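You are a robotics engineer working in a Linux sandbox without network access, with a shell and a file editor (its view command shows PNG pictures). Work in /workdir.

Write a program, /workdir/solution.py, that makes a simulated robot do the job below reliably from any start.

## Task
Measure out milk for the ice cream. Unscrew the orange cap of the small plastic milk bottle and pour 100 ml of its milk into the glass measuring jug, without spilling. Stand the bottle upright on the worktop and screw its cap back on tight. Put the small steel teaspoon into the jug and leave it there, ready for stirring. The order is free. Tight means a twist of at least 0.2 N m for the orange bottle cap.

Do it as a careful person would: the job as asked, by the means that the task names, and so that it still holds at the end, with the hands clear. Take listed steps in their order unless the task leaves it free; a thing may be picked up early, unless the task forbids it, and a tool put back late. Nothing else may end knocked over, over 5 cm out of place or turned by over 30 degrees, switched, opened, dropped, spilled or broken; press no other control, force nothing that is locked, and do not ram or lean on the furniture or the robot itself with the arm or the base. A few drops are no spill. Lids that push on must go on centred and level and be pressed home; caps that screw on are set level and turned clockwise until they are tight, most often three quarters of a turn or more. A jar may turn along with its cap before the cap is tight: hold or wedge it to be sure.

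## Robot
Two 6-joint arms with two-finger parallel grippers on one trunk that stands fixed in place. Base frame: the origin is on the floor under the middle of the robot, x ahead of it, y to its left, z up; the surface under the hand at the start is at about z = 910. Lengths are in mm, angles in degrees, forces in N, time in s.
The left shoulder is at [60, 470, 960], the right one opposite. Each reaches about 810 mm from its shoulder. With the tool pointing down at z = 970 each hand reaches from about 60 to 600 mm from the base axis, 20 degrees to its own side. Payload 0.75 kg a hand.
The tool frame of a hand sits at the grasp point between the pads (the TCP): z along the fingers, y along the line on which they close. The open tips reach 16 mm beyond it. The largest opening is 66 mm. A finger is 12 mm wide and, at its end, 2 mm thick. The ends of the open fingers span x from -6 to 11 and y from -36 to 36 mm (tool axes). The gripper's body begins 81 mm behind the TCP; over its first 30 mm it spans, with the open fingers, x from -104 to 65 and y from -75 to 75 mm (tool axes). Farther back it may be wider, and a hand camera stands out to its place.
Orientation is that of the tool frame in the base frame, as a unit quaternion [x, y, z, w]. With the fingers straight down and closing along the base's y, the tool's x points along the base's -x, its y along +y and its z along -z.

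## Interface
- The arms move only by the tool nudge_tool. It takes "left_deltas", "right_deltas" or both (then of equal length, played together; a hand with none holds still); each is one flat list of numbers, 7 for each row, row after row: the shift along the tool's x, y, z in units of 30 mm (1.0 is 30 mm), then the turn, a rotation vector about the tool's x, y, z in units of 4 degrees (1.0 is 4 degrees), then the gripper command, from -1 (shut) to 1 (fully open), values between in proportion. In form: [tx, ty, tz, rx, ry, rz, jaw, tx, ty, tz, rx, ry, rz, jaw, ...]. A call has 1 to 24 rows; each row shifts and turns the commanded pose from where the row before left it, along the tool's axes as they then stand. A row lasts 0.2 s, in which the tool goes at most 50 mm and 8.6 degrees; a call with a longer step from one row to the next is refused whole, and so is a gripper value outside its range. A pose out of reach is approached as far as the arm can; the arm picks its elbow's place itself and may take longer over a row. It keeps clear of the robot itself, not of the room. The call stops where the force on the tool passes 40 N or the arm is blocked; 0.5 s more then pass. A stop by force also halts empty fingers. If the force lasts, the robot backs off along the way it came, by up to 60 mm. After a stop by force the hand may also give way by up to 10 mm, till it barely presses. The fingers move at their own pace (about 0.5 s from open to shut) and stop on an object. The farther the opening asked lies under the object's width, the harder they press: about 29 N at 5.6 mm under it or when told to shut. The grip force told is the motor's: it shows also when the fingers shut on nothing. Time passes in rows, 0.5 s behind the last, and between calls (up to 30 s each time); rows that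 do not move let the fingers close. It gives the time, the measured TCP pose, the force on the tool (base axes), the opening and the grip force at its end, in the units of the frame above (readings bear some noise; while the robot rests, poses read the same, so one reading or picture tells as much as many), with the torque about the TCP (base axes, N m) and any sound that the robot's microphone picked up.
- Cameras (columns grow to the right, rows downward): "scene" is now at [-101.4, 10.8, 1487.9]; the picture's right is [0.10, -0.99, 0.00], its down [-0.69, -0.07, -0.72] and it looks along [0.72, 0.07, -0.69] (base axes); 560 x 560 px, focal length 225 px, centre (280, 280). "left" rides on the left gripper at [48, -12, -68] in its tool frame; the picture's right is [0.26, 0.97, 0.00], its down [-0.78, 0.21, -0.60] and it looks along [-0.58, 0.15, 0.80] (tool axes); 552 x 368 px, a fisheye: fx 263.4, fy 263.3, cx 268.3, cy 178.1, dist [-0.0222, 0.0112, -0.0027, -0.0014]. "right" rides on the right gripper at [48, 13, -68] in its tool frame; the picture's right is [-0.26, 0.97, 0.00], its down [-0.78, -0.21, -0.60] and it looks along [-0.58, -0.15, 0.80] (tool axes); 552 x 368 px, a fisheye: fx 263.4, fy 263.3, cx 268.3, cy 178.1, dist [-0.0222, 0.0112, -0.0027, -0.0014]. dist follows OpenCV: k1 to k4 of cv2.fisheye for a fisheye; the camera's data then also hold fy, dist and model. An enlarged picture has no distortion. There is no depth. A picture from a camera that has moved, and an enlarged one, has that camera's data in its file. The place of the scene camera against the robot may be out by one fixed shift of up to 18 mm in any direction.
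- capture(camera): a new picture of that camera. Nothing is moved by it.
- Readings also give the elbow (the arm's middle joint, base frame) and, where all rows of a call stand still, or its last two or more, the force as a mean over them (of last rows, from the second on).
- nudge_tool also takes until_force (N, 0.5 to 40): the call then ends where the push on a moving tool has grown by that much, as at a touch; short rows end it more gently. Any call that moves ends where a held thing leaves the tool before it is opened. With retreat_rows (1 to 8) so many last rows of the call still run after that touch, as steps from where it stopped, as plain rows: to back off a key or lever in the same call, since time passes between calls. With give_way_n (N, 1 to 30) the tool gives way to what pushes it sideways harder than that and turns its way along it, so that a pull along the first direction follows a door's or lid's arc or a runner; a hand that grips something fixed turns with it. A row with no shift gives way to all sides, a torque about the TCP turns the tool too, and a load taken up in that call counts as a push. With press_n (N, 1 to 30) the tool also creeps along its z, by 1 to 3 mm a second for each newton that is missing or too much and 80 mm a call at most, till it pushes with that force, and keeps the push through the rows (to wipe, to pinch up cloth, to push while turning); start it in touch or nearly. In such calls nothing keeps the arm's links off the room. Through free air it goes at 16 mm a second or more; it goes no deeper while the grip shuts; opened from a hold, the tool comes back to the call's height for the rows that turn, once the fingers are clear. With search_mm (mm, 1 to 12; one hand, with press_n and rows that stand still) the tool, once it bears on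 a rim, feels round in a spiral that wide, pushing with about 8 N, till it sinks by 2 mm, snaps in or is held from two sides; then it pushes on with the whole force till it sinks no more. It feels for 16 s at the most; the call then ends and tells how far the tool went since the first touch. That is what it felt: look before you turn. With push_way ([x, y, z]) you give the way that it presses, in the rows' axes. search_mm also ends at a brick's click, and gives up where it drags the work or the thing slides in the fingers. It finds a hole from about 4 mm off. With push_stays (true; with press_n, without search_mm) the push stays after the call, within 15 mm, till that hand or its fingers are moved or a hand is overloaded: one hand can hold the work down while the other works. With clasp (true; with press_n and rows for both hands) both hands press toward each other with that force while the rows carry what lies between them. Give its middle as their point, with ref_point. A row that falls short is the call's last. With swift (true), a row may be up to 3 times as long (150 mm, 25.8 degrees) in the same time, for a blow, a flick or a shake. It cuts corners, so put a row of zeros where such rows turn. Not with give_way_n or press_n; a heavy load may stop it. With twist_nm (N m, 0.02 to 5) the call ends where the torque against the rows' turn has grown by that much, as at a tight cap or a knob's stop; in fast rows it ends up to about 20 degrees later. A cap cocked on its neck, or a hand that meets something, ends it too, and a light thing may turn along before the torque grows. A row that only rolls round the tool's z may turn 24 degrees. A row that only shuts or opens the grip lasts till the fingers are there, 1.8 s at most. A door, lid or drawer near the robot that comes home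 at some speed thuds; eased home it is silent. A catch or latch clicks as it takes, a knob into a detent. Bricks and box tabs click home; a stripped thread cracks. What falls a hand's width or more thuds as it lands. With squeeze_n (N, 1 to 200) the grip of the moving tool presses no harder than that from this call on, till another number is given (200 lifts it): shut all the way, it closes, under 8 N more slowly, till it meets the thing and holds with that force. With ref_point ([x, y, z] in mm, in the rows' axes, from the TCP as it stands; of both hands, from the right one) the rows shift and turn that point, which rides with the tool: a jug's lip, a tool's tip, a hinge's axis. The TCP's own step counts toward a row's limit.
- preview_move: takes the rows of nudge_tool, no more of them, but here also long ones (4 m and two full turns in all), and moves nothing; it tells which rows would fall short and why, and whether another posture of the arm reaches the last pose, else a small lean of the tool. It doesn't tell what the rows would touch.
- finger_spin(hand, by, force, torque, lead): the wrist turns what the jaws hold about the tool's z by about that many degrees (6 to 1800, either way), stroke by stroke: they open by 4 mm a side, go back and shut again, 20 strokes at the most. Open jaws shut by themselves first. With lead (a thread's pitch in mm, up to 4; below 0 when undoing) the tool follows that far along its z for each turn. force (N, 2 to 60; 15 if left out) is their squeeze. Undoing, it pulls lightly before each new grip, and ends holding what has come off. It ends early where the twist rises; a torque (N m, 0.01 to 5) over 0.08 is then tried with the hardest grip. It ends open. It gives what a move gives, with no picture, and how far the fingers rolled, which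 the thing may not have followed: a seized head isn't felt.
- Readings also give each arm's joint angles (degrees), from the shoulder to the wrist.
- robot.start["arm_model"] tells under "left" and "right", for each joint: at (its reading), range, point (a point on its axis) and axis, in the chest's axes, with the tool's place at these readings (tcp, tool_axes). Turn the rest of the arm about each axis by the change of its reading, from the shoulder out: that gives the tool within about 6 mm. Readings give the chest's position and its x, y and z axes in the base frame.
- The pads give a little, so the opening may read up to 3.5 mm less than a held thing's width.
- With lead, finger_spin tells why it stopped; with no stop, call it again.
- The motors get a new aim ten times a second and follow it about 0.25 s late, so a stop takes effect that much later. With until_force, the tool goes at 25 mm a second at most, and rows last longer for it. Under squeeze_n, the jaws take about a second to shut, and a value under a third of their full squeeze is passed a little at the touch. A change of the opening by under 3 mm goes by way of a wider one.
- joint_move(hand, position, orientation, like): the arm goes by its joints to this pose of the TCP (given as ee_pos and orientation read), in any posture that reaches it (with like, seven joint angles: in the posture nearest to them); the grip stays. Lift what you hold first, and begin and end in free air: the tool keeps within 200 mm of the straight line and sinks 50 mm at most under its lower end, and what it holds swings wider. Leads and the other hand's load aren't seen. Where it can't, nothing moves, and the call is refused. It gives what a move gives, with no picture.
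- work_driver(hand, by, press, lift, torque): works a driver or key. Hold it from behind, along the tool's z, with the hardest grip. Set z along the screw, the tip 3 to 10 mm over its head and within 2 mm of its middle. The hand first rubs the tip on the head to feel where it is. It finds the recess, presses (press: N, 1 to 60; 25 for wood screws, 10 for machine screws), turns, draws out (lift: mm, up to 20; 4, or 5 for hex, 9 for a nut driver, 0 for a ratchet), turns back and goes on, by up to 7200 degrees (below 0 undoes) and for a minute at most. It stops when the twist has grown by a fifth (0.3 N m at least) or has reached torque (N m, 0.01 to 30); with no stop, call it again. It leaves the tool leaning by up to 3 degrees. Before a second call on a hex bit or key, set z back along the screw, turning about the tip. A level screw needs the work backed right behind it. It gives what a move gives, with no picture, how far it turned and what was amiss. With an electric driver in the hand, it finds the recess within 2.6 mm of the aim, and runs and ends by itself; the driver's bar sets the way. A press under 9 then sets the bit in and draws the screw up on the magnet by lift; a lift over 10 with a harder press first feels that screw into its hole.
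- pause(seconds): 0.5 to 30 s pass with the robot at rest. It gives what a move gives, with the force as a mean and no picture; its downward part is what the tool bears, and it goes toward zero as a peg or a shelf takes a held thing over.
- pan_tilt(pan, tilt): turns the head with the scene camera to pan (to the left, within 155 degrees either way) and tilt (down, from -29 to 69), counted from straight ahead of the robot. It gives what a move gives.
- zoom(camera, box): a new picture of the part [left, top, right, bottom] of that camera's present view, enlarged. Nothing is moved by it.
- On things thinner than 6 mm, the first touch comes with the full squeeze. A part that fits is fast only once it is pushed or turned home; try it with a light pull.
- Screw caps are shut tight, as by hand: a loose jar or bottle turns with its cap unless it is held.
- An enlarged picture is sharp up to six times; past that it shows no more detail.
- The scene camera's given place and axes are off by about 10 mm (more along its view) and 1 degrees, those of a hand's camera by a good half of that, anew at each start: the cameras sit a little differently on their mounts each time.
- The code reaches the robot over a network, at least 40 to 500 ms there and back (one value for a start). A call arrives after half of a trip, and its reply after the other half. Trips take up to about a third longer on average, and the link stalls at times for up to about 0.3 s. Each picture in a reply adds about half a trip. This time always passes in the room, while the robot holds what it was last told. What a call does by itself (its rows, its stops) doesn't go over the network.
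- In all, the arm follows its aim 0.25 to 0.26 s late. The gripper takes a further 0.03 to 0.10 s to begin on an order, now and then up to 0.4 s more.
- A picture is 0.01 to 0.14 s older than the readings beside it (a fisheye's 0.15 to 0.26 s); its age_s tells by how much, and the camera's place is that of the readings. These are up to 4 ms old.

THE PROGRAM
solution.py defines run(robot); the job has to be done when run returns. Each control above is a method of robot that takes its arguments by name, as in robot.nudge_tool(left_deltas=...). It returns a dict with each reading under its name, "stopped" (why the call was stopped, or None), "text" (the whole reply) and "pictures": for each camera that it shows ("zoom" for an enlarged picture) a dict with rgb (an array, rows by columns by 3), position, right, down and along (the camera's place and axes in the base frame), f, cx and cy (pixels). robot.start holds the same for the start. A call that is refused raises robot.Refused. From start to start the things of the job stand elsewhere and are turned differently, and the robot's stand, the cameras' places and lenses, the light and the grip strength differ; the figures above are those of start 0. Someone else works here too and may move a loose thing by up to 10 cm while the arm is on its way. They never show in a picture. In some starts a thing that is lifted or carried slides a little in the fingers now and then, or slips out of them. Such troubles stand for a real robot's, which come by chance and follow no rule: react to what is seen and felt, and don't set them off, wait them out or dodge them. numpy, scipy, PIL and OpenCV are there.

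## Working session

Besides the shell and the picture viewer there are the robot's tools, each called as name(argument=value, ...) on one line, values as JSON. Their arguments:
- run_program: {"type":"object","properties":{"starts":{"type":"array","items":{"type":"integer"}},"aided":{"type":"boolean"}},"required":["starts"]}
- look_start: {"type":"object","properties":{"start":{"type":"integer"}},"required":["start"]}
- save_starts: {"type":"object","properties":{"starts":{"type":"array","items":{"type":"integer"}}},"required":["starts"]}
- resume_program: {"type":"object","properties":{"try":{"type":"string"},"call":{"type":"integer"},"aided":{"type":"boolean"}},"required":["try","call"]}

Start 0 reads:
time: 0.0
left_ee_pos: [299.9, 470.3, 1158.1]
left_orientation: [0.0, 1.0, 0.0, -0.004]
left_force: [0.8, -0.6, 0.0]
left_moment: [0.02, -0.03, 0.0]
left_width: 66.3
left_gripper_force: 0.0
left_joint angles: [-0.1, -19.3, 0.0, 90.8, 0.0, 108.9, -0.2]
left_elbow: [18.4, 473.1, 1263.9]
right_ee_pos: [300.2, -470.1, 1158.7]
right_orientation: [0.002, 1.0, 0.0, -0.003]
right_force: [0.5, -0.4, -1.1]
right_moment: [0.02, -0.06, 0.01]
right_width: 65.8
right_gripper_force: 0.0
right_joint angles: [0.0, -19.3, 0.0, 90.7, 0.0, 108.9, 0.2]
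right_elbow: [18.8, -469.4, 1263.8]
chest position: [0.2, -0.0, 960.1]
chest axes: [[1.0, 0.0, 0.0], [0.0, 1.0, 0.0], [0.0, 0.0, 1.0]]
head pan, tilt: [5.8, 43.8]
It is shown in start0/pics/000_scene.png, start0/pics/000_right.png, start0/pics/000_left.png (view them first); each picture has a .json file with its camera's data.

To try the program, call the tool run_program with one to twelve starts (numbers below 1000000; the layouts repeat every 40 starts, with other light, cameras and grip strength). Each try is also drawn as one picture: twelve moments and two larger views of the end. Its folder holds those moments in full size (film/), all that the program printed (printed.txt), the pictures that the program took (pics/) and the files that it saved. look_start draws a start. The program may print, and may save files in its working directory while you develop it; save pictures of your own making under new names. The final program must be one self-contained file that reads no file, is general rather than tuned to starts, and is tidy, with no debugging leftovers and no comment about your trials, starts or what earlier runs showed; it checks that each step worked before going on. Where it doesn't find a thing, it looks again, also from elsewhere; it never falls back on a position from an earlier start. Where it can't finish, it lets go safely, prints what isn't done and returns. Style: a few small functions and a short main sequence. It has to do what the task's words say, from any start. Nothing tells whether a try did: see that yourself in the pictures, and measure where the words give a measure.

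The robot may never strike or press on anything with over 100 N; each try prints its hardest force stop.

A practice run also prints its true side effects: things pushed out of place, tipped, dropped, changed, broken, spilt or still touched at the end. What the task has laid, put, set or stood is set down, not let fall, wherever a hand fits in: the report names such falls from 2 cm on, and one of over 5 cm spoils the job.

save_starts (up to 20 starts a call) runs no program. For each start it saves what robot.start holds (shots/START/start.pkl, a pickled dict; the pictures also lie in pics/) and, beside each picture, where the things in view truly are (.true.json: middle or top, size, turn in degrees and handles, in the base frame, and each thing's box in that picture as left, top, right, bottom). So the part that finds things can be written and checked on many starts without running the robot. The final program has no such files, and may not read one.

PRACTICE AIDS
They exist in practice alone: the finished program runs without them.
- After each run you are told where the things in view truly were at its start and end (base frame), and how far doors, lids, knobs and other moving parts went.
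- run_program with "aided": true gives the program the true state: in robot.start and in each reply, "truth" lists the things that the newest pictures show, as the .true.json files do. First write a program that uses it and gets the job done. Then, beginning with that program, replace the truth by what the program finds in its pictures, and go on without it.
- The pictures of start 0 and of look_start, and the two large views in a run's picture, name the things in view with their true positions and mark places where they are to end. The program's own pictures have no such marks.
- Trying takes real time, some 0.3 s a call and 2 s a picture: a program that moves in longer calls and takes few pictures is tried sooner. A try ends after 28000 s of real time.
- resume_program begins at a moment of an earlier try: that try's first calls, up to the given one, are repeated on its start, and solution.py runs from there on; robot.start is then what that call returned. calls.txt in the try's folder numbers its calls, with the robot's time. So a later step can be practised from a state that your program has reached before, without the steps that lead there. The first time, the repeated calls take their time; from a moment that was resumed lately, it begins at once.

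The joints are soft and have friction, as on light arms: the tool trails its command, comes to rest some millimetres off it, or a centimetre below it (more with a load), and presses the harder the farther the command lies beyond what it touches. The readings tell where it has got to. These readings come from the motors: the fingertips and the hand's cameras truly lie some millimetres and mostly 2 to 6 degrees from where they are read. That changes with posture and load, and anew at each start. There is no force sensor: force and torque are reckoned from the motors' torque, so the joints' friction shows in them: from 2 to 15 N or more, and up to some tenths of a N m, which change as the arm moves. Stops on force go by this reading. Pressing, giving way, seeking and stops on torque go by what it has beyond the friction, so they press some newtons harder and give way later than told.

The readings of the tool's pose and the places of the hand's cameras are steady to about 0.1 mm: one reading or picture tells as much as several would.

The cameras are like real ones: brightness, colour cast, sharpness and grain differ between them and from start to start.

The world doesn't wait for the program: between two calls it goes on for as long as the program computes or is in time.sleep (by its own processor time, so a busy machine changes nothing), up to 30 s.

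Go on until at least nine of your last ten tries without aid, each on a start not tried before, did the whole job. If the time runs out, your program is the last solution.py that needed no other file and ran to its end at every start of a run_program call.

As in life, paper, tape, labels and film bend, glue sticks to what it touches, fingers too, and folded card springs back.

```bash
cd /workdir; ls -laR . | head -50; cat start0/pics/*.json; nproc; free -g; python3 -V; pip list 2>/dev/null
```

```text
.:
total 16
drwxr-xr-x  4 agent agent 4096 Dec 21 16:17 .
drwxr-xr-x 22 root  root  4096 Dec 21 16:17 ..
drwxr-xr-x  2 agent agent 4096 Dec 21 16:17 pics
drwxr-xr-x  3 agent agent 4096 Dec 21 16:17 start0

./pics:
total 8
drwxr-xr-x 2 agent agent 4096 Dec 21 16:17 .
drwxr-xr-x 4 agent agent 4096 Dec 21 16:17 ..

./start0:
total 12
drwxr-xr-x 3 agent agent 4096 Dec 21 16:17 .
drwxr-xr-x 4 agent agent 4096 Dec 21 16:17 ..
drwxr-xr-x 2 agent agent 4096 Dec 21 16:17 pics

./start0/pics:
total 896
drwxr-xr-x 2 agent agent   4096 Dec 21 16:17 .
drwxr-xr-x 3 agent agent   4096 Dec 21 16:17 ..
-rw-r--r-- 1 agent agent    272 Jan  1  1970 000_left.json
-rw-r--r-- 1 agent agent 266412 Jan  1  1970 000_left.png
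-rw-r--r-- 1 agent agent    275 Jan  1  1970 000_right.json
-rw-r--r-- 1 agent agent 220707 Jan  1  1970 000_right.png
-rw-r--r-- 1 agent agent    195 Jan  1  1970 000_scene.json
-rw-r--r-- 1 agent agent 401483 Jan  1  1970 000_scene.png
{"position": [253.3, 456.6, 1226.2], "right": [-0.2561, 0.9667, 0.0023], "down": [0.7793, 0.205, 0.5922], "along": [0.5719, 0.1535, -0.8058], "f": 263.4, "cx": 268.3, "cy": 178.1, "fy": 263.3, "dist": [-0.0222, 0.0112, -0.0027, -0.0014], "model": "fisheye", "age_s": 0.21}{"position": [252.8, -457.0, 1227.2], "right": [0.259, 0.9659, 0.0004], "down": [0.7781, -0.2089, 0.5923], "along": [0.5722, -0.1531, -0.8057], "f": 263.4, "cx": 268.3, "cy": 178.1, "fy": 263.3, "dist": [-0.0222, 0.0112, -0.0027, -0.0014], "model": "fisheye", "age_s": 0.208}{"position": [-101.4, 10.8, 1487.9], "right": [0.1018, -0.9948, 0.0], "down": [-0.6884, -0.0705, -0.7219], "along": [0.7182, 0.0735, -0.692], "f": 224.6, "cx": 280.0, "cy": 280.0, "age_s": 0.038}2
               total        used        free      shared  buff/cache   available
Mem:               3           0           3           0           0           3
Swap:              0           0           0
Python 3.13.15
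```

View /workdir/start0/pics/000_scene.png

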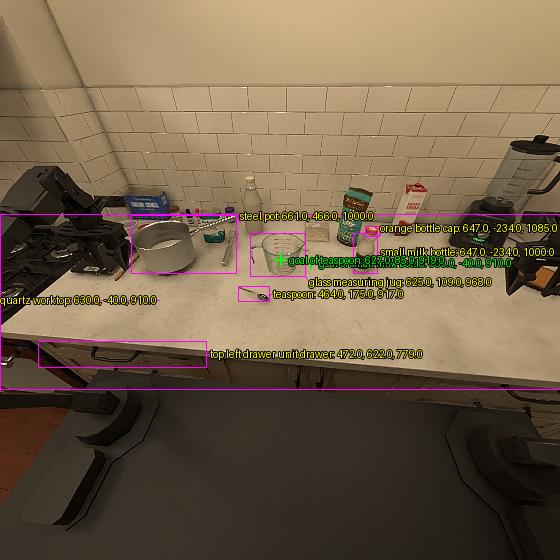

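View /workdir/start0/pics/000_right.png

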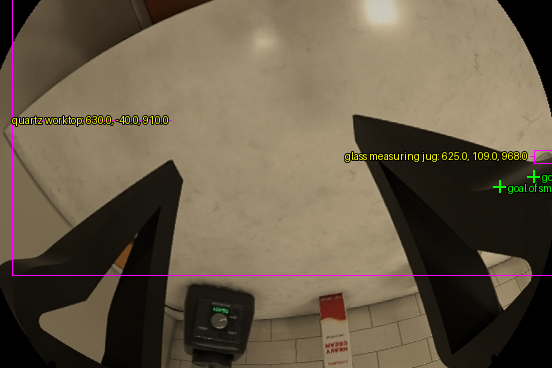

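View /workdir/start0/pics/000_left.png

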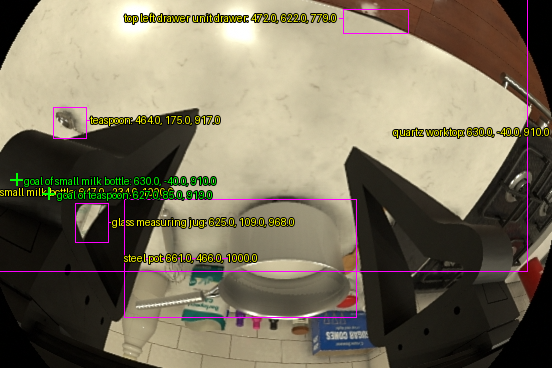

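save_starts(starts=[0,1,2,3,4,5,6,7,8,9,10,11,12,13,14,15,16,17,18,19])

```text
shots/0: start.pkl, pics/000_scene.true.json, pics/000_right.true.json, pics/000_left.true.json
shots/1: start.pkl, pics/000_scene.true.json, pics/000_right.true.json, pics/000_left.true.json
shots/2: start.pkl, pics/000_scene.true.json, pics/000_right.true.json, pics/000_left.true.json
shots/3: start.pkl, pics/000_scene.true.json, pics/000_right.true.json, pics/000_left.true.json
shots/4: start.pkl, pics/000_scene.true.json, pics/000_right.true.json, pics/000_left.true.json
shots/5: start.pkl, pics/000_scene.true.json, pics/000_right.true.json, pics/000_left.true.json
shots/6: start.pkl, pics/000_scene.true.json, pics/000_right.true.json, pics/000_left.true.json
shots/7: start.pkl, pics/000_scene.true.json, pics/000_right.true.json, pics/000_left.true.json
shots/8: start.pkl, pics/000_scene.true.json, pics/000_right.true.json, pics/000_left.true.json
shots/9: start.pkl, pics/000_scene.true.json, pics/000_right.true.json, pics/000_left.true.json
shots/10: start.pkl, pics/000_scene.true.json, pics/000_right.true.json, pics/000_left.true.json
shots/11: start.pkl, pics/000_scene.true.json, pics/000_right.true.json, pics/000_left.true.json
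shots/12: start.pkl, pics/000_scene.true.json, pics/000_right.true.json, pics/000_left.true.json
shots/13: start.pkl, pics/000_scene.true.json, pics/000_right.true.json, pics/000_left.true.json
shots/14: start.pkl, pics/000_scene.true.json, pics/000_right.true.json, pics/000_left.true.json
shots/15: start.pkl, pics/000_scene.true.json, pics/000_right.true.json, pics/000_left.true.json
shots/16: start.pkl, pics/000_scene.true.json, pics/000_right.true.json, pics/000_left.true.json
shots/17: start.pkl, pics/000_scene.true.json, pics/000_right.true.json, pics/000_left.true.json
shots/18: start.pkl, pics/000_scene.true.json, pics/000_right.true.json, pics/000_left.true.json
shots/19: start.pkl, pics/000_scene.true.json, pics/000_right.true.json, pics/000_left.true.json
```

look_start(start=1)

```text
time: 0.0
left_ee_pos: [300.2, 469.7, 1158.0]
left_orientation: [-0.001, 1.0, 0.0, -0.004]
left_force: [-0.3, -0.4, -0.4]
left_moment: [-0.02, -0.08, 0.0]
left_width: 66.0
left_gripper_force: 0.0
left_joint angles: [0.0, -19.4, 0.0, 90.9, 0.0, 108.9, 0.1]
left_elbow: [16.3, 468.7, 1263.7]
right_ee_pos: [308.1, -283.6, 1231.8]
right_orientation: [0.0, 1.0, -0.002, -0.002]
right_force: [0.6, -0.7, 0.0]
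right_moment: [0.05, -0.03, 0.0]
right_width: 66.1
right_gripper_force: 0.0
right_joint angles: [36.9, 1.4, 0.0, 53.4, 0.0, 125.6, 36.9]
right_elbow: [113.2, -429.5, 1258.5]
chest position: [0.1, 0.1, 960.1]
chest axes: [[1.0, -0.0002, 0.0], [0.0002, 1.0, 0.0], [0.0, 0.0, 1.0]]
head pan, tilt: [-5.2, 38.2]
pictures: runs/002_start1/pics/000_scene.png, runs/002_start1/pics/000_right.png, runs/002_start1/pics/000_left.png
```

```bash
cd /workdir; cat shots/0/pics/000_scene.true.json; echo; python3 -c "
import pickle
s=pickle.load(open('shots/0/start.pkl','rb'))
for k,v in s.items():
    if k=='pictures':
        for c,p in v.items(): print(c,{a:(b if a!='rgb' else b.shape) for a,b in p.items()})
    else: print(k,repr(v))
"; ls shots/0/pics; python3 -c "import cv2,scipy,numpy;print(cv2.__version__,scipy.__version__,numpy.__version__)"; python3 -c "import matplotlib"; python3 -c "import torch"; python3 -c "import sklearn"; which gcc
```

```text
{"time_s": 0.0, "things": [{"name": "small milk bottle", "centre": [647.0, -234.0, 1000.0], "size": [63.0, 62.0, 180.0], "yaw": -5.0, "tilt": 0, "foot_top_z": [910.0, 1090.0], "box": [353, 233, 377, 273]}, {"name": "glass measuring jug", "centre": [625.0, 109.0, 968.0], "size": [200.0, 152.0, 116.0], "yaw": -84.0, "tilt": 0, "foot_top_z": [910.0, 1026.0], "box": [250, 233, 305, 276]}, {"name": "quartz worktop", "top": [630.0, -40.0, 910.0], "size": [1920.0, 760.0], "yaw": -90.0, "box": [0, 214, 560, 389]}, {"name": "teaspoon", "centre": [464.0, 175.0, 917.0], "size": [140.0, 29.0, 14.0], "yaw": -118.0, "tilt": 0, "foot_top_z": [910.0, 924.0], "handles": [[473.0, 192.0, 917.0]], "box": [238, 286, 269, 301]}, {"name": "steel pot", "centre": [661.0, 466.0, 1000.0], "size": [397.0, 205.0, 144.0], "yaw": -64.0, "tilt": 0, "foot_top_z":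 [928.0, 1072.0], "box": [131, 215, 236, 273]}, {"name": "orange bottle cap", "centre": [647.0, -234.0, 1085.0], "size": [41.0, 41.0, 18.0], "yaw": -5.0, "tilt": 0, "foot_top_z": [1076.0, 1094.0], "box": [365, 226, 379, 236]}, {"name": "top left drawer unit drawer", "centre": [472.0, 622.0, 779.0], "handles": [[225.0, 622.0, 797.0]], "moves": "slides", "axis": [-1.0, 0.0, 0.0], "now": 0.0, "shut_open": [0.0, 475.0], "box": [38, 341, 206, 367]}]}
stopped None
text 'time: 0.0\nleft_ee_pos: [299.9, 470.3, 1158.1]\nleft_orientation: [0.0, 1.0, 0.0, -0.004]\nleft_force: [0.8, -0.6, 0.0]\nleft_moment: [0.02, -0.03, 0.0]\nleft_width: 66.3\nleft_gripper_force: 0.0\nleft_joint angles: [-0.1, -19.3, 0.0, 90.8, 0.0, 108.9, -0.2]\nleft_elbow: [18.4, 473.1, 1263.9]\nright_ee_pos: [300.2, -470.1, 1158.7]\nright_orientation: [0.002, 1.0, 0.0, -0.003]\nright_force: [0.5, -0.4, -1.1]\nright_moment: [0.02, -0.06, 0.01]\nright_width: 65.8\nright_gripper_force: 0.0\nright_joint angles: [0.0, -19.3, 0.0, 90.7, 0.0, 108.9, 0.2]\nright_elbow: [18.8, -469.4, 1263.8]\nchest position: [0.2, -0.0, 960.1]\nchest axes: [[1.0, 0.0, 0.0], [0.0, 1.0, 0.0], [0.0, 0.0, 1.0]]\nhead pan, tilt: [5.8, 43.8]'
time 0.0
left_ee_pos [299.9, 470.3, 1158.1]
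left_orientation [0.0, 1.0, 0.0, -0.004]
left_force [0.8, -0.6, 0.0]
left_moment [0.02, -0.03, 0.0]
left_width 66.3
left_gripper_force 0.0
left_joint angles [-0.1, -19.3, 0.0, 90.8, 0.0, 108.9, -0.2]
left_elbow [18.4, 473.1, 1263.9]
right_ee_pos [300.2, -470.1, 1158.7]
right_orientation [0.002, 1.0, 0.0, -0.003]
right_force [0.5, -0.4, -1.1]
right_moment [0.02, -0.06, 0.01]
right_width 65.8
right_gripper_force 0.0
right_joint angles [0.0, -19.3, 0.0, 90.7, 0.0, 108.9, 0.2]
right_elbow [18.8, -469.4, 1263.8]
chest position [0.2, -0.0, 960.1]
chest axes [[1.0, 0.0, 0.0], [0.0, 1.0, 0.0], [0.0, 0.0, 1.0]]
head pan, tilt [5.8, 43.8]
scene {'position': array([-101.4,   10.8, 1487.9]), 'right': array([ 0.1018, -0.9948,  0.    ]), 'down': array([-0.6884, -0.0705, -0.7219]), 'along': array([ 0.7182,  0.0735, -0.692 ]), 'f': 224.6, 'cx': 280.0, 'cy': 280.0, 'age_s': 0.038, 'rgb': (560, 560, 3)}
right {'position': array([ 252.8, -457. , 1227.2]), 'right': array([2.590e-01, 9.659e-01, 4.000e-04]), 'down': array([ 0.7781, -0.2089,  0.5923]), 'along': array([ 0.5722, -0.1531, -0.8057]), 'f': 263.4, 'cx': 268.3, 'cy': 178.1, 'fy': 263.3, 'dist': array([-0.0222,  0.0112, -0.0027, -0.0014]), 'model': 'fisheye', 'age_s': 0.208, 'rgb': (368, 552, 3)}
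left {'position': array([ 253.3,  456.6, 1226.2]), 'right': array([-0.2561,  0.9667,  0.0023]), 'down': array([0.7793, 0.205 , 0.5922]), 'along': array([ 0.5719,  0.1535, -0.8058]), 'f': 263.4, 'cx': 268.3, 'cy': 178.1, 'fy': 263.3, 'dist': array([-0.0222,  0.0112, -0.0027, -0.0014]), 'model': 'fisheye', 'age_s': 0.21, 'rgb': (368, 552, 3)}
arm_model {'left': {'at': [-0.12, -19.31, 0.0, 90.8, 0.03, 108.93, -0.18], 'range': [[-175.0, 175.0], [-104.0, 70.0], [0.0, 0.0], [2.0, 178.0], [-175.0, 175.0], [-105.0, 126.0], [-175.0, 175.0]], 'point': [[60.0, 470.0, -48.0], [60.0, 470.0, 0.0], [60.0, 470.0, 0.0], [17.0, 469.9, 302.8], [206.6, 470.3, 366.3], [301.5, 470.5, 398.1], [300.7, 470.5, 293.3]], 'axis': [[0.0, 0.0, -1.0], [-0.0022, 1.0, 0.0], [0.0, 0.0, 0.0], [-0.0022, 1.0, 0.0], [-0.9482, -0.0021, -0.3175], [-0.002, 1.0, -0.0005], [0.0072, 0.0005, 1.0]], 'slides': [False, False, False, False, False, False, False], 'tcp': [300.1, 470.4, 198.3], 'tool_axes': [[-1.0, 0.0003, 0.0064], [0.0003, 1.0, -0.0005], [-0.0064, -0.0005, -1.0]]}, 'right': {'at': [-0.01, -19.29, 0.0, 90.72, 0.04, 108.94, 0.16], 'range': [[-175.0, 175.0], [-104.0, 70.0], [0.0, 0.0], [2.0, 178.0], [-175.0, 175.0], [-105.0, 126.0], [-175.0, 175.0]], 'point': [[60.0, -470.0, -48.1], [60.0, -470.0, 0.0], [60.0, -470.0, 0.0], [17.1, -470.0, 302.8], [206.7, -470.0, 366.5], [301.5, -470.0, 398.4], [300.8, -470.0, 293.6]], 'axis': [[0.0, 0.0, 1.0], [0.0002, 1.0, 0.0], [0.0, 0.0, 0.0], [0.0002, 1.0, 0.0], [0.9479, -0.0002, 0.3185], [-0.0001, 1.0, 0.0007], [-0.0064, 0.0007, -1.0]], 'slides': [False, False, False, False, False, False, False], 'tcp': [300.3, -469.9, 198.6], 'tool_axes': [[-1.0, 0.0035, 0.0056], [0.0035, 1.0, 0.0007], [-0.0056, 0.0007, -1.0]]}}
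000_left.json
000_left.png
000_left.true.json
000_right.json
000_right.png
000_right.true.json
000_scene.json
000_scene.png
000_scene.true.json
4.12.0 1.16.1 2.3.5Traceback (most recent call last):
  File "<string>", line 1, in <module>
    import matplotlib
ModuleNotFoundError: No module named 'matplotlib'
Traceback (most recent call last):
  File "<string>", line 1, in <module>
    import torch
ModuleNotFoundError: No module named 'torch'
Traceback (most recent call last):
  File "<string>", line 1, in <module>
    import sklearn
ModuleNotFoundError: No module named 'sklearn'
which: no gcc in (/usr/local/sbin:/usr/local/bin:/usr/sbin:/usr/bin:/sbin:/bin)
```

save_starts(starts=[20,21,22,23,24,25,26,27,28,29,30,31,32,33,34,35,36,37,38,39])

```text
shots/20: start.pkl, pics/000_scene.true.json, pics/000_right.true.json, pics/000_left.true.json
shots/21: start.pkl, pics/000_scene.true.json, pics/000_right.true.json, pics/000_left.true.json
shots/22: start.pkl, pics/000_scene.true.json, pics/000_right.true.json, pics/000_left.true.json
shots/23: start.pkl, pics/000_scene.true.json, pics/000_right.true.json, pics/000_left.true.json
shots/24: start.pkl, pics/000_scene.true.json, pics/000_right.true.json, pics/000_left.true.json
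shots/25: start.pkl, pics/000_scene.true.json, pics/000_right.true.json, pics/000_left.true.json
shots/26: start.pkl, pics/000_scene.true.json, pics/000_right.true.json, pics/000_left.true.json
shots/27: start.pkl, pics/000_scene.true.json, pics/000_right.true.json, pics/000_left.true.json
shots/28: start.pkl, pics/000_scene.true.json, pics/000_right.true.json, pics/000_left.true.json
shots/29: start.pkl, pics/000_scene.true.json, pics/000_right.true.json, pics/000_left.true.json
shots/30: start.pkl, pics/000_scene.true.json, pics/000_right.true.json, pics/000_left.true.json
shots/31: start.pkl, pics/000_scene.true.json, pics/000_right.true.json, pics/000_left.true.json
shots/32: start.pkl, pics/000_scene.true.json, pics/000_right.true.json, pics/000_left.true.json
shots/33: start.pkl, pics/000_scene.true.json, pics/000_right.true.json, pics/000_left.true.json
shots/34: start.pkl, pics/000_scene.true.json, pics/000_right.true.json, pics/000_left.true.json
shots/35: start.pkl, pics/000_scene.true.json, pics/000_right.true.json, pics/000_left.true.json
shots/36: start.pkl, pics/000_scene.true.json, pics/000_right.true.json, pics/000_left.true.json
shots/37: start.pkl, pics/000_scene.true.json, pics/000_right.true.json, pics/000_left.true.json
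shots/38: start.pkl, pics/000_scene.true.json, pics/000_right.true.json, pics/000_left.true.json
shots/39: start.pkl, pics/000_scene.true.json, pics/000_right.true.json, pics/000_left.true.json
```

View /workdir/runs/002_start1/pics/000_scene.png

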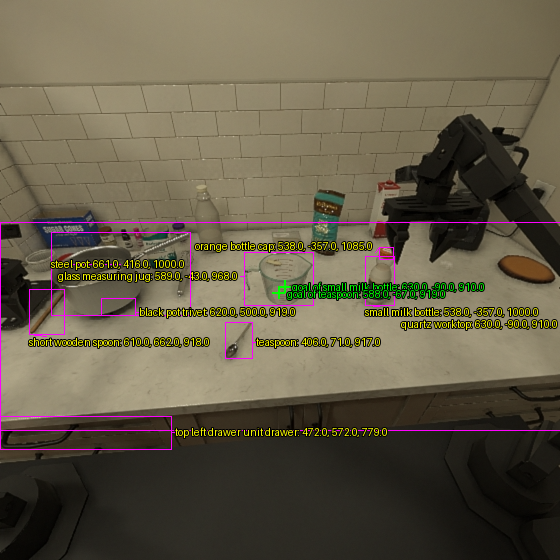

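```bash
cd /workdir; cat > tab.py <<'E'
import json,pickle,numpy as np
for i in range(40):
    t={}
    for c in ['left','right','scene']:
        for x in json.load(open(f'shots/{i}/pics/000_{c}.true.json'))['things']: t[x['name']]=x
    s=pickle.load(open(f'shots/{i}/start.pkl','rb'))
    def g(n):
        if n not in t: return 'None'
        x=t[n]; return f"{[int(v) for v in x.get('centre',x.get('top'))]} y{int(x['yaw'])}"
    p=s['pictures']['scene']
    print(i,'B',g('small milk bottle'),[int(v) for v in t['small milk bottle']['size']] if 'small milk bottle' in t else None,'J',g('glass measuring jug'),[int(v) for v in t['glass measuring jug']['size']],'S',g('teaspoon'),'W',g('quartz worktop'),'P',g('steel pot'))
for i in range(40):
    s=pickle.load(open(f'shots/{i}/start.pkl','rb'))
    p=s['pictures']['scene']
    print(i,s['left_ee_pos'],s['right_ee_pos'],s['head pan, tilt'],p['position'],p['f'],p['rgb'].shape,s['chest position'],s['pictures']['left']['f'])
names=set()
for i in range(40):
    for c in ['left','right','scene']:
        for x in json.load(open(f'shots/{i}/pics/000_{c}.true.json'))['things']: names.add(x['name'])
print(names)
E
python3 tab.py
python3 - <<'E'
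from PIL import Image
for k in range(2):
    im=Image.new('RGB',(560*3,330*4))
    for j in range(12):
        a=Image.open(f'/workdir/shots/{k*12+j}/pics/000_scene.png').crop((0,110,560,440))
        im.paste(a,(560*(j%3),330*(j//3)))
    im.save(f'/tmp/m{k}.png')
E
```

```text
0 B [647, -234, 1000] y-5 [63, 62, 180] J [625, 109, 968] y-84 [200, 152, 116] S [464, 175, 917] y-118 W [630, -40, 910] y-90 P [661, 466, 1000] y-64
1 B [538, -357, 1000] y29 [63, 62, 180] J [589, -43, 968] y-93 [200, 152, 116] S [406, 71, 917] y154 W [630, -90, 910] y-90 P [661, 416, 1000] y-64
2 B [490, 34, 1000] y94 [63, 62, 180] J [673, 197, 968] y-73 [200, 152, 116] S [338, 224, 917] y-50 W [680, 110, 910] y-90 P None
3 B [426, -93, 1000] y88 [63, 62, 180] J [595, 115, 968] y47 [200, 152, 116] S [371, 29, 917] y24 W [630, 10, 910] y-90 P [661, 516, 1000] y-64
4 B [535, -99, 1000] y155 [63, 62, 180] J [576, 231, 968] y-77 [200, 152, 116] S [392, 191, 917] y-177 W None P None
5 B [520, -85, 1000] y115 [63, 62, 180] J [610, 139, 968] y93 [200, 152, 116] S [458, 82, 917] y-97 W [630, 60, 910] y-90 P [661, 566, 1000] y-64
6 B [414, -130, 1000] y-128 [63, 62, 180] J [607, 61, 968] y-75 [200, 152, 116] S [443, 217, 917] y-111 W None P [661, 516, 1000] y-64
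7 B [611, -198, 1000] y-82 [63, 62, 180] J [618, 79, 968] y84 [200, 152, 116] S [419, 202, 917] y110 W [630, 60, 910] y-90 P [661, 566, 1000] y-64
8 B [522, -65, 1000] y57 [63, 62, 180] J [651, 250, 968] y-76 [200, 152, 116] S [431, 292, 917] y174 W [680, 110, 910] y-90 P None
9 B [504, -96, 1000] y-57 [63, 62, 180] J [614, 205, 968] y-100 [200, 152, 116] S [379, 57, 917] y33 W [630, 60, 910] y-90 P [661, 566, 1000] y-64
10 B [446, -112, 1000] y-41 [63, 62, 180] J [517, 120, 968] y-13 [200, 152, 116] S [302, 77, 917] y-20 W [630, -40, 910] y-90 P [661, 466, 1000] y-64
11 B [544, -32, 1000] y-158 [63, 62, 180] J [566, 158, 968] y43 [200, 152, 116] S [375, 187, 917] y-112 W [630, 60, 910] y-90 P [661, 566, 1000] y-64
12 B [478, -71, 1000] y-77 [63, 62, 180] J [618, 130, 968] y-67 [200, 152, 116] S [409, 276, 917] y-43 W None P [661, 566, 1000] y-64
13 B [490, -119, 1000] y-40 [63, 62, 180] J [613, 58, 968] y-104 [200, 152, 116] S [438, 11, 917] y45 W [630, -40, 910] y-90 P [661, 466, 1000] y-64
14 B [595, 10, 1000] y-21 [63, 62, 180] J [607, 180, 968] y-107 [200, 152, 116] S [350, 84, 917] y91 W [630, 60, 910] y-90 P [661, 566, 1000] y-64
15 B [630, -294, 1000] y-89 [63, 62, 180] J [606, -120, 968] y-111 [200, 152, 116] S [414, 29, 917] y-163 W [680, -190, 910] y-90 P [711, 316, 1000] y-64
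16 B [516, -76, 1000] y176 [63, 62, 180] J [622, 151, 968] y-92 [200, 152, 116] S [310, 92, 917] y167 W [630, 60, 910] y-90 P [661, 566, 1000] y-64
17 B [598, -88, 1000] y-168 [63, 62, 180] J [591, 78, 968] y78 [200, 152, 116] S [410, 107, 917] y-82 W [630, -40, 910] y-90 P [661, 466, 1000] y-64
18 B [502, -117, 1000] y131 [63, 62, 180] J [622, 113, 968] y91 [200, 152, 116] S [398, 198, 917] y-78 W [630, -40, 910] y-90 P [661, 466, 1000] y-64
19 B [413, -32, 1000] y-83 [63, 62, 180] J [590, 223, 968] y-97 [200, 152, 116] S [408, 136, 917] y69 W [630, 60, 910] y-90 P [661, 566, 1000] y-64
20 B [589, -282, 1000] y-108 [63, 62, 180] J [577, -5, 968] y179 [200, 152, 116] S [387, 203, 917] y107 W [630, -40, 910] y-90 P [661, 466, 1000] y-64
21 B [485, -122, 1000] y122 [63, 62, 180] J [626, 143, 968] y-5 [200, 152, 116] S [332, 182, 917] y176 W [630, -40, 910] y-90 P [661, 466, 1000] y-64
22 B [475, -77, 1000] y58 [63, 62, 180] J [613, 235, 968] y175 [200, 152, 116] S [514, 82, 917] y-2 W [630, 60, 910] y-90 P [661, 566, 1000] y-64
23 B [652, -304, 1000] y6 [63, 62, 180] J [604, -47, 968] y-103 [200, 152, 116] S [298, -56, 917] y159 W [630, -140, 910] y-90 P [661, 366, 1000] y-64
24 B [620, -242, 1000] y85 [63, 62, 180] J [501, 93, 968] y86 [200, 152, 116] S [354, 188, 917] y-110 W [630, -40, 910] y-90 P [661, 466, 1000] y-64
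25 B [597, -138, 1000] y-32 [63, 62, 180] J [626, 64, 968] y-95 [200, 152, 116] S [404, 44, 917] y53 W [630, -40, 910] y-90 P [661, 466, 1000] y-64
26 B [414, -201, 1000] y-76 [63, 62, 180] J [580, -64, 968] y11 [200, 152, 116] S [377, 169, 917] y-104 W [630, -40, 910] y-90 P [661, 466, 1000] y-64
27 B [653, -325, 1000] y140 [63, 62, 180] J [645, -82, 968] y92 [200, 152, 116] S [339, -199, 917] y-65 W [630, -240, 910] y-90 P [661, 266, 1000] y-64
28 B [600, -181, 1000] y178 [63, 62, 180] J [607, 9, 968] y-93 [200, 152, 116] S [367, -157, 917] y-14 W [630, -140, 910] y-90 P [661, 366, 1000] y-64
29 B [533, -95, 1000] y-76 [63, 62, 180] J [572, 207, 968] y-49 [200, 152, 116] S [339, 243, 917] y-139 W [630, 160, 910] y-90 P None
30 B [608, -240, 1000] y154 [63, 62, 180] J [626, -13, 968] y-97 [200, 152, 116] S [448, 68, 917] y-100 W [630, -140, 910] y-90 P [661, 366, 1000] y-64
31 B [507, -126, 1000] y176 [63, 62, 180] J [569, 70, 968] y-132 [200, 152, 116] S [413, 266, 917] y8 W [630, 60, 910] y-90 P [661, 566, 1000] y-64
32 B [593, -358, 1000] y-20 [63, 62, 180] J [610, 19, 968] y97 [200, 152, 116] S [434, -114, 917] y130 W [630, -90, 910] y-90 P [661, 416, 1000] y-64
33 B [592, -264, 1000] y-154 [63, 62, 180] J [611, 29, 968] y100 [200, 152, 116] S [336, -18, 917] y-115 W [630, -90, 910] y-90 P [661, 416, 1000] y-64
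34 B [447, -234, 1000] y-129 [63, 62, 180] J [579, -25, 968] y147 [200, 152, 116] S [488, 238, 917] y-163 W [630, 10, 910] y-90 P [661, 516, 1000] y-64
35 B [569, -198, 1000] y53 [63, 62, 180] J [635, -38, 968] y167 [200, 152, 116] S [430, 4, 917] y-77 W None P [711, 416, 1000] y-64
36 B [503, -107, 1000] y-14 [63, 62, 180] J [564, 50, 968] y12 [200, 152, 116] S [309, 18, 917] y-128 W [630, -40, 910] y-90 P [661, 466, 1000] y-64
37 B [599, -287, 1000] y-12 [63, 62, 180] J [610, 79, 968] y-6 [200, 152, 116] S [362, -40, 917] y-147 W [630, -40, 910] y-90 P [661, 466, 1000] y-64
38 B [581, -225, 1000] y-161 [63, 62, 180] J [577, 50, 968] y-149 [200, 152, 116] S [359, 172, 917] y-12 W [630, -40, 910] y-90 P [661, 466, 1000] y-64
39 B [597, -42, 1000] y-43 [63, 62, 180] J [566, 149, 968] y-89 [200, 152, 116] S [424, 124, 917] y101 W [630, 60, 910] y-90 P [661, 566, 1000] y-64
0 [299.9, 470.3, 1158.1] [300.2, -470.1, 1158.7] [5.8, 43.8] [-101.4   10.8 1487.9] 224.6 (560, 560, 3) [0.2, -0.0, 960.1] 263.4
1 [300.2, 469.7, 1158.0] [308.1, -283.6, 1231.8] [-5.2, 38.2] [ -95.3  -10.1 1498.6] 274.0 (560, 560, 3) [0.1, 0.1, 960.1] 263.4
2 [300.4, 469.3, 1158.7] [300.6, -470.4, 1158.3] [22.4, 33.1] [ -99.    44.5 1508.7] 209.0 (560, 560, 3) [0.1, -0.1, 960.0] 263.4
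3 [300.5, 469.6, 1158.3] [300.6, -470.4, 1158.3] [7.1, 44.9] [-103.    12.9 1485.7] 265.5 (560, 560, 3) [-0.0, -0.3, 959.9] 263.4
4 [300.0, 470.7, 1158.2] [300.7, -470.0, 1158.2] [1.8, 44.7] [-102.     3.2 1486.2] 253.7 (560, 560, 3) [0.1, 0.0, 959.9] 263.4
5 [300.3, 470.3, 1157.9] [300.5, -470.1, 1158.1] [4.5, 47.6] [-105.9    8.  1480.9] 231.9 (560, 560, 3) [-0.1, -0.1, 960.0] 263.4
6 [300.1, 470.8, 1158.1] [300.3, -469.7, 1158.4] [7.7, 45.5] [-103.9   14.  1484.6] 291.2 (560, 560, 3) [-0.2, 0.1, 960.0] 263.4
7 [300.2, 469.7, 1158.1] [300.2, -470.2, 1158.2] [-1.6, 47.1] [-104.9   -2.8 1481.9] 256.3 (560, 560, 3) [0.0, -0.1, 959.8] 263.4
8 [300.4, 470.3, 1158.3] [300.7, -470.0, 1158.6] [4.2, 32.7] [ -90.2    8.7 1509.6] 285.4 (560, 560, 3) [0.1, 0.2, 960.0] 263.4
9 [300.4, 469.7, 1157.7] [300.7, -470.4, 1158.6] [11.6, 40.4] [ -99.3   22.1 1494.3] 243.9 (560, 560, 3) [0.1, 0.0, 959.8] 263.4
10 [300.3, 470.2, 1158.4] [300.5, -469.6, 1158.2] [10.6, 49.6] [-110.    18.2 1477.4] 214.6 (560, 560, 3) [0.0, -0.0, 960.0] 263.4
11 [300.4, 469.9, 1158.2] [300.8, -470.2, 1158.4] [1.4, 43.1] [-100.1    2.5 1489.2] 254.0 (560, 560, 3) [-0.1, -0.2, 960.0] 263.4
12 [300.3, 469.9, 1158.1] [300.5, -470.6, 1158.0] [6.7, 46.7] [-105.1   12.  1482.5] 238.4 (560, 560, 3) [0.1, 0.0, 959.9] 263.4
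13 [300.6, 470.1, 1158.1] [300.4, -469.9, 1158.7] [-7.4, 36.8] [ -94.5  -14.7 1501.2] 288.9 (560, 560, 3) [0.1, -0.0, 960.0] 263.4
14 [300.4, 470.1, 1158.2] [300.6, -470.5, 1158.9] [4.4, 46.9] [-105.     7.8 1482.1] 216.6 (560, 560, 3) [0.0, -0.0, 959.9] 263.4
15 [300.0, 469.7, 1158.5] [294.3, -298.0, 1233.3] [-4.6, 45.4] [-103.    -8.3 1485. ] 260.6 (560, 560, 3) [-0.2, -0.1, 960.3] 263.4
16 [300.4, 469.6, 1158.1] [300.7, -470.1, 1158.6] [10.6, 41.3] [ -99.9   20.  1492.5] 222.7 (560, 560, 3) [-0.0, 0.1, 960.0] 263.4
17 [300.2, 470.3, 1157.8] [300.7, -470.1, 1158.4] [-3.5, 44.3] [-101.6   -6.4 1486.9] 273.6 (560, 560, 3) [0.2, 0.2, 959.9] 263.4
18 [300.3, 469.6, 1158.2] [300.4, -469.7, 1158.3] [10.9, 30.4] [ -90.3   22.4 1514.2] 256.4 (560, 560, 3) [0.2, 0.0, 960.0] 263.4
19 [300.1, 470.0, 1157.8] [300.7, -470.2, 1158.4] [8.1, 39.4] [ -97.1   15.6 1496.2] 265.2 (560, 560, 3) [-0.0, -0.0, 959.8] 263.4
20 [300.3, 469.5, 1157.5] [300.3, -470.1, 1158.5] [-3.4, 45.8] [-103.5   -6.1 1484.1] 263.9 (560, 560, 3) [-0.0, -0.1, 960.0] 263.4
21 [300.4, 469.8, 1157.7] [300.4, -470.1, 1158.1] [1.7, 43.3] [-100.3    3.2 1488.8] 260.5 (560, 560, 3) [-0.1, -0.2, 960.1] 263.4
22 [300.1, 470.1, 1158.1] [300.4, -470.3, 1158.6] [2.6, 40.2] [ -97.     4.9 1494.6] 256.3 (560, 560, 3) [0.0, -0.0, 959.9] 263.4
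23 [300.0, 470.4, 1157.9] [300.4, -470.4, 1158.1] [-15.8, 45.7] [-107.1  -28.2 1484.3] 277.7 (560, 560, 3) [0.1, -0.0, 960.0] 263.4
24 [300.4, 470.4, 1157.5] [300.3, -470.6, 1158.4] [8.0, 31.5] [ -90.2   16.5 1512. ] 215.6 (560, 560, 3) [-0.1, 0.1, 960.0] 263.4
25 [300.4, 469.8, 1158.0] [300.6, -469.9, 1158.0] [-7.5, 43.6] [-101.5  -13.9 1488.2] 261.7 (560, 560, 3) [0.1, 0.1, 960.1] 263.4
26 [300.3, 469.9, 1158.1] [300.7, -469.9, 1158.1] [-3.4, 32.3] [ -89.8   -7.  1510.4] 213.0 (560, 560, 3) [-0.1, -0.0, 960.0] 263.4
27 [300.5, 469.7, 1157.7] [300.2, -470.1, 1158.5] [-21.8, 43.5] [-108.1  -39.6 1488.3] 222.9 (560, 560, 3) [0.1, -0.1, 960.0] 263.4
28 [300.5, 470.5, 1157.9] [300.2, -469.6, 1158.8] [-2.5, 41.4] [ -98.2   -4.7 1492.4] 226.9 (560, 560, 3) [0.1, 0.1, 960.2] 263.4
29 [300.7, 470.3, 1158.1] [300.7, -469.7, 1158.0] [10.3, 38.5] [ -96.9   20.  1498. ] 244.2 (560, 560, 3) [-0.1, 0.0, 960.0] 263.4
30 [300.1, 469.8, 1157.6] [300.4, -469.9, 1157.8] [-11.7, 44.3] [-103.6  -21.4 1486.9] 244.3 (560, 560, 3) [0.0, -0.0, 960.0] 263.4
31 [300.2, 470.5, 1158.4] [300.8, -469.7, 1158.3] [-0.4, 39.5] [-9.610e+01 -8.000e-01  1.496e+03] 261.5 (560, 560, 3) [0.2, 0.0, 959.9] 263.4
32 [300.6, 470.4, 1157.8] [304.3, -287.3, 1232.5] [-14.3, 41.2] [-101.3  -26.9 1492.7] 259.1 (560, 560, 3) [-0.1, 0.1, 960.0] 263.4
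33 [300.5, 470.4, 1157.8] [300.5, -470.4, 1157.9] [-4.6, 45.4] [-103.1   -8.4 1484.9] 289.7 (560, 560, 3) [-0.1, -0.0, 960.0] 263.4
34 [300.7, 470.7, 1157.8] [299.7, -470.0, 1158.2] [-5.8, 47.0] [-105.3  -10.2 1481.9] 270.4 (560, 560, 3) [-0.1, 0.0, 959.9] 263.4
35 [300.3, 470.2, 1158.3] [300.4, -469.6, 1158.0] [-12.4, 41.0] [-100.3  -23.6 1493.1] 249.6 (560, 560, 3) [-0.2, 0.1, 960.0] 263.4
36 [300.6, 469.6, 1157.7] [300.3, -470.4, 1158.3] [2.9, 46.4] [-104.2    5.2 1483.1] 264.6 (560, 560, 3) [0.0, -0.0, 960.0] 263.4
37 [300.4, 469.8, 1158.1] [300.7, -469.5, 1158.3] [-10.5, 42.3] [-101.   -19.7 1490.6] 211.1 (560, 560, 3) [0.1, 0.0, 960.0] 263.4
38 [300.2, 469.5, 1158.1] [300.2, -469.4, 1158.5] [-7.4, 39.1] [ -96.7  -14.4 1496.8] 275.6 (560, 560, 3) [0.0, 0.1, 960.0] 263.4
39 [300.2, 470.1, 1158.4] [300.3, -470.3, 1158.5] [7.9, 40.9] [ -98.6   15.1 1493.3] 262.0 (560, 560, 3) [-0.0, -0.0, 960.1] 263.4
{'small milk bottle', 'top right drawer unit drawer', 'top left drawer unit drawer', 'black pot trivet', 'kitchen scale', 'kitchen scale tare button', 'orange bottle cap', 'glass measuring jug', 'quartz worktop', 'teaspoon', 'short wooden spoon', 'steel pot'}
```

View /tmp/m0.png

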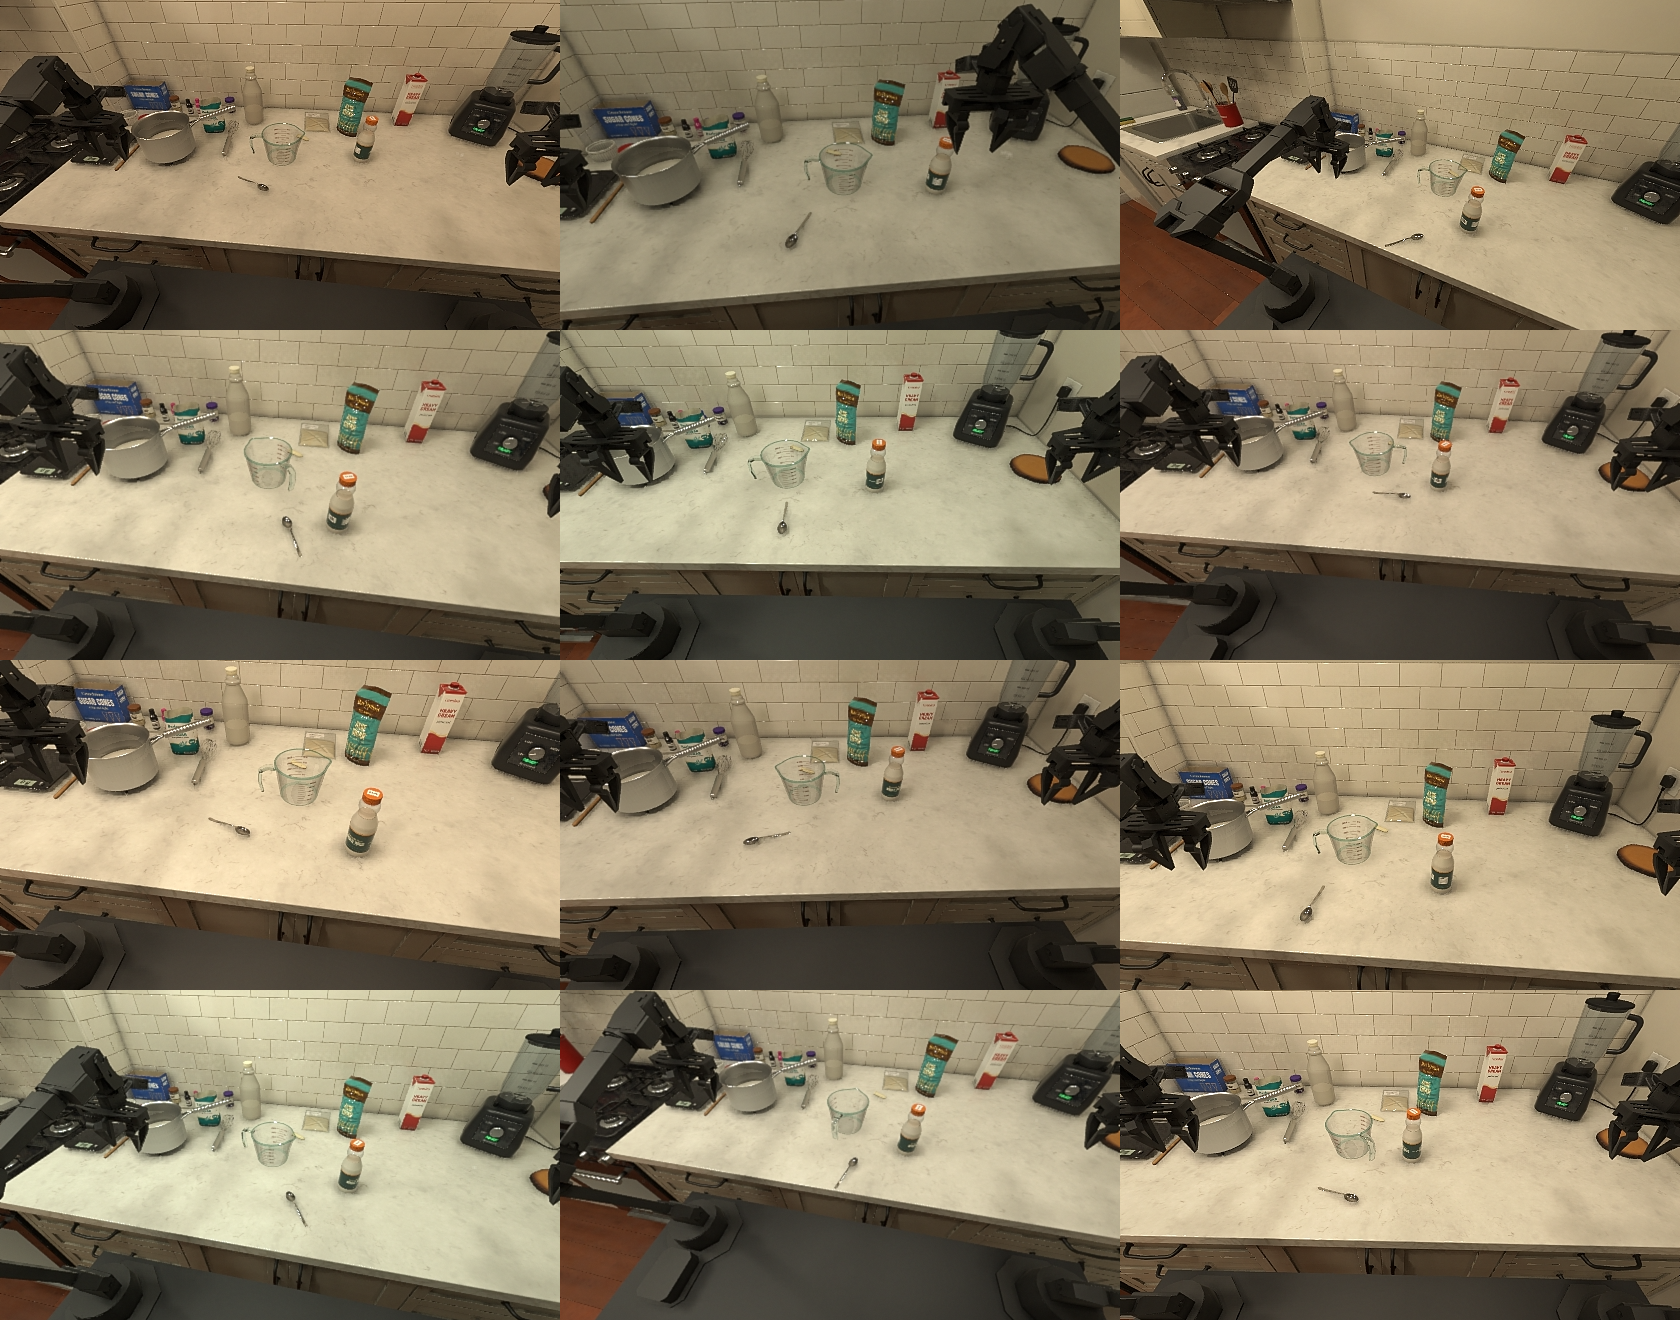

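```bash
cd /workdir; cat > solution.py <<'E'
import numpy as np, json
def proj(p,X):
    d=np.array(X)-p['position']
    return p['cx']+p['f']*d@p['right']/(d@p['along']), p['cy']+p['f']*d@p['down']/(d@p['along'])
def run(robot):
    s=robot.start
    print(s['truth'])
    print([a for a in dir(robot) if not a.startswith('_')])
    T={t['name']:t for t in s['truth']}
    p=s['pictures']['scene']
    for n,h in [('small milk bottle',45),('glass measuring jug',45),('teaspoon',45)]:
        u,v=proj(p,T[n]['centre'])
        r=robot.zoom(camera='scene',box=[int(u-h),int(v-h),int(u+h),int(v+h)])
        print(r['text']); print({k:(v if k!='rgb' else v.shape) for k,v in r['pictures']['zoom'].items()})
        print(r.keys())
    r=robot.nudge_tool(left_deltas=[0,0,0,0,0,0,1]*2)
    print(r['text'], r['pictures'].keys())
    r=robot.preview_move(right_deltas=[-5,5,3,0,0,0,1, 0,0,0,0,-22,0,1,0,0,20,0,0,0,1])
    print(r)
    r=robot.pause(seconds=1)
    print(r)
E
```

```text
(no output)
```

run_program(starts=[3], aided=true)

```text
start 3: the program ran to its end; ended at 4 s after 6 calls; force stops 0; side effects: none; picture: runs/004_start3/film.png
truly, at the start (base frame, mm): small milk bottle middle [426.0, -93.0, 1000.0], turned 88.0 degrees; glass measuring jug middle [595.0, 115.0, 968.0], turned 47.0 degrees; quartz worktop top [630.0, 10.0, 910.0], turned -90.0 degrees; teaspoon middle [371.0, 29.0, 917.0], turned 24.0 degrees; steel pot middle [661.0, 516.0, 1000.0], turned -64.0 degrees; orange bottle cap middle [426.0, -93.0, 1085.0], turned 88.0 degrees; black pot trivet middle [620.0, 600.0, 919.0], turned -90.0 degrees
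truly, at the end (base frame, mm): small milk bottle middle [426.0, -93.0, 1000.0], turned 88.0 degrees; glass measuring jug middle [595.0, 115.0, 968.0], turned 47.0 degrees; quartz worktop top [630.0, 10.0, 910.0], turned -90.0 degrees; teaspoon middle [371.0, 29.0, 917.0], turned 24.0 degrees; steel pot middle [661.0, 516.0, 1000.0], turned -64.0 degrees; orange bottle cap middle [426.0, -93.0, 1085.0], turned 88.0 degrees; black pot trivet middle [620.0, 600.0, 919.0], turned -90.0 degrees
66.1\nleft_gripper_force: 0.1\nleft_joint angles: [0.2, -19.4, 0.0, 90.8, -0.1, 108.8, 0.2]\nleft_elbow: [18.6, 470.5, 1263.8]\nright_ee_pos: [300.5, -470.4, 1158.3]\nright_orientation: [-0.001, 1.0, -0.001, -0.004]\nright_force: [-1.2, 0.7, -1.2]\nright_mean force: [-0.38, 0.42, -1.53]\nright_moment: [-0.02, -0.25, -0.04]\nright_width: 66.0\nright_gripper_force: 0.1\nright_joint angles: [0.0, -19.2, 0.0, 90.7, -0.1, 109.0, -0.2]\nright_elbow: [17.6, -466.6, 1264.0]\nchest position: [-0.0, -0.3, 959.9]\nchest axes: [[1.0, 0.0, 0.0], [0.0, 1.0, 0.0], [0.0, 0.0, 1.0]]\nhead pan, tilt: [7.1, 44.9]', 'time': 3.7, 'left_ee_pos': [300.4, 469.6, 1158.3], 'left_orientation': [-0.001, 1.0, 0.001, -0.002], 'left_force': [0.1, 0.6, -1.5], 'left_mean force': [-0.81, 0.6, -1.38], 'left_moment': [-0.12, -0.23, -0.05], 'left_width': 66.1, 'left_gripper_force': 0.1, 'left_joint angles': [0.2, -19.4, 0.0, 90.8, -0.1, 108.8, 0.2], 'left_elbow': [18.6, 470.5, 1263.8], 'right_ee_pos': [300.5, -470.4, 1158.3], 'right_orientation': [-0.001, 1.0, -0.001, -0.004], 'right_force': [-1.2, 0.7, -1.2], 'right_mean force': [-0.38, 0.42, -1.53], 'right_moment': [-0.02, -0.25, -0.04], 'right_width': 66.0, 'right_gripper_force': 0.1, 'right_joint angles': [0.0, -19.2, 0.0, 90.7, -0.1, 109.0, -0.2], 'right_elbow':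 [17.6, -466.6, 1264.0], 'chest position': [-0.0, -0.3, 959.9], 'chest axes': [[1.0, 0.0, 0.0], [0.0, 1.0, 0.0], [0.0, 0.0, 1.0]], 'head pan, tilt': [7.1, 44.9], 'truth': [{'name': 'small milk bottle', 'centre': [426.0, -93.0, 1000.0], 'size': [63.0, 62.0, 180.0], 'yaw': 88.0, 'tilt': 0, 'foot_top_z': [910.0, 1090.0]}, {'name': 'glass measuring jug', 'centre': [595.0, 115.0, 968.0], 'size': [200.0, 152.0, 116.0], 'yaw': 47.0, 'tilt': 0, 'foot_top_z': [910.0, 1026.0]}, {'name': 'quartz worktop', 'top': [630.0, 10.0, 910.0], 'size': [1920.0, 760.0], 'yaw': -90.0}, {'name': 'teaspoon', 'centre': [371.0, 29.0, 917.0], 'size': [140.0, 29.0, 14.0], 'yaw': 24.0, 'tilt': 0, 'foot_top_z': [910.0, 924.0], 'handles': [[353.0, 21.0, 917.0]]}, {'name': 'steel pot', 'centre': [661.0, 516.0, 1000.0], 'size': [397.0, 205.0, 144.0], 'yaw': -64.0, 'tilt': 0, 'foot_top_z': [928.0, 1072.0]}, {'name': 'orange bottle cap', 'centre': [426.0, -93.0, 1085.0], 'size': [41.0, 41.0, 18.0], 'yaw': 88.0, 'tilt': 0, 'foot_top_z': [1076.0, 1094.0]}, {'name': 'black pot trivet', 'centre': [620.0, 600.0, 919.0], 'size': [180.0, 180.0, 18.0], 'yaw': -90.0, 'tilt': 0, 'foot_top_z': [910.0, 928.0]}], 'pictures': {}}
```

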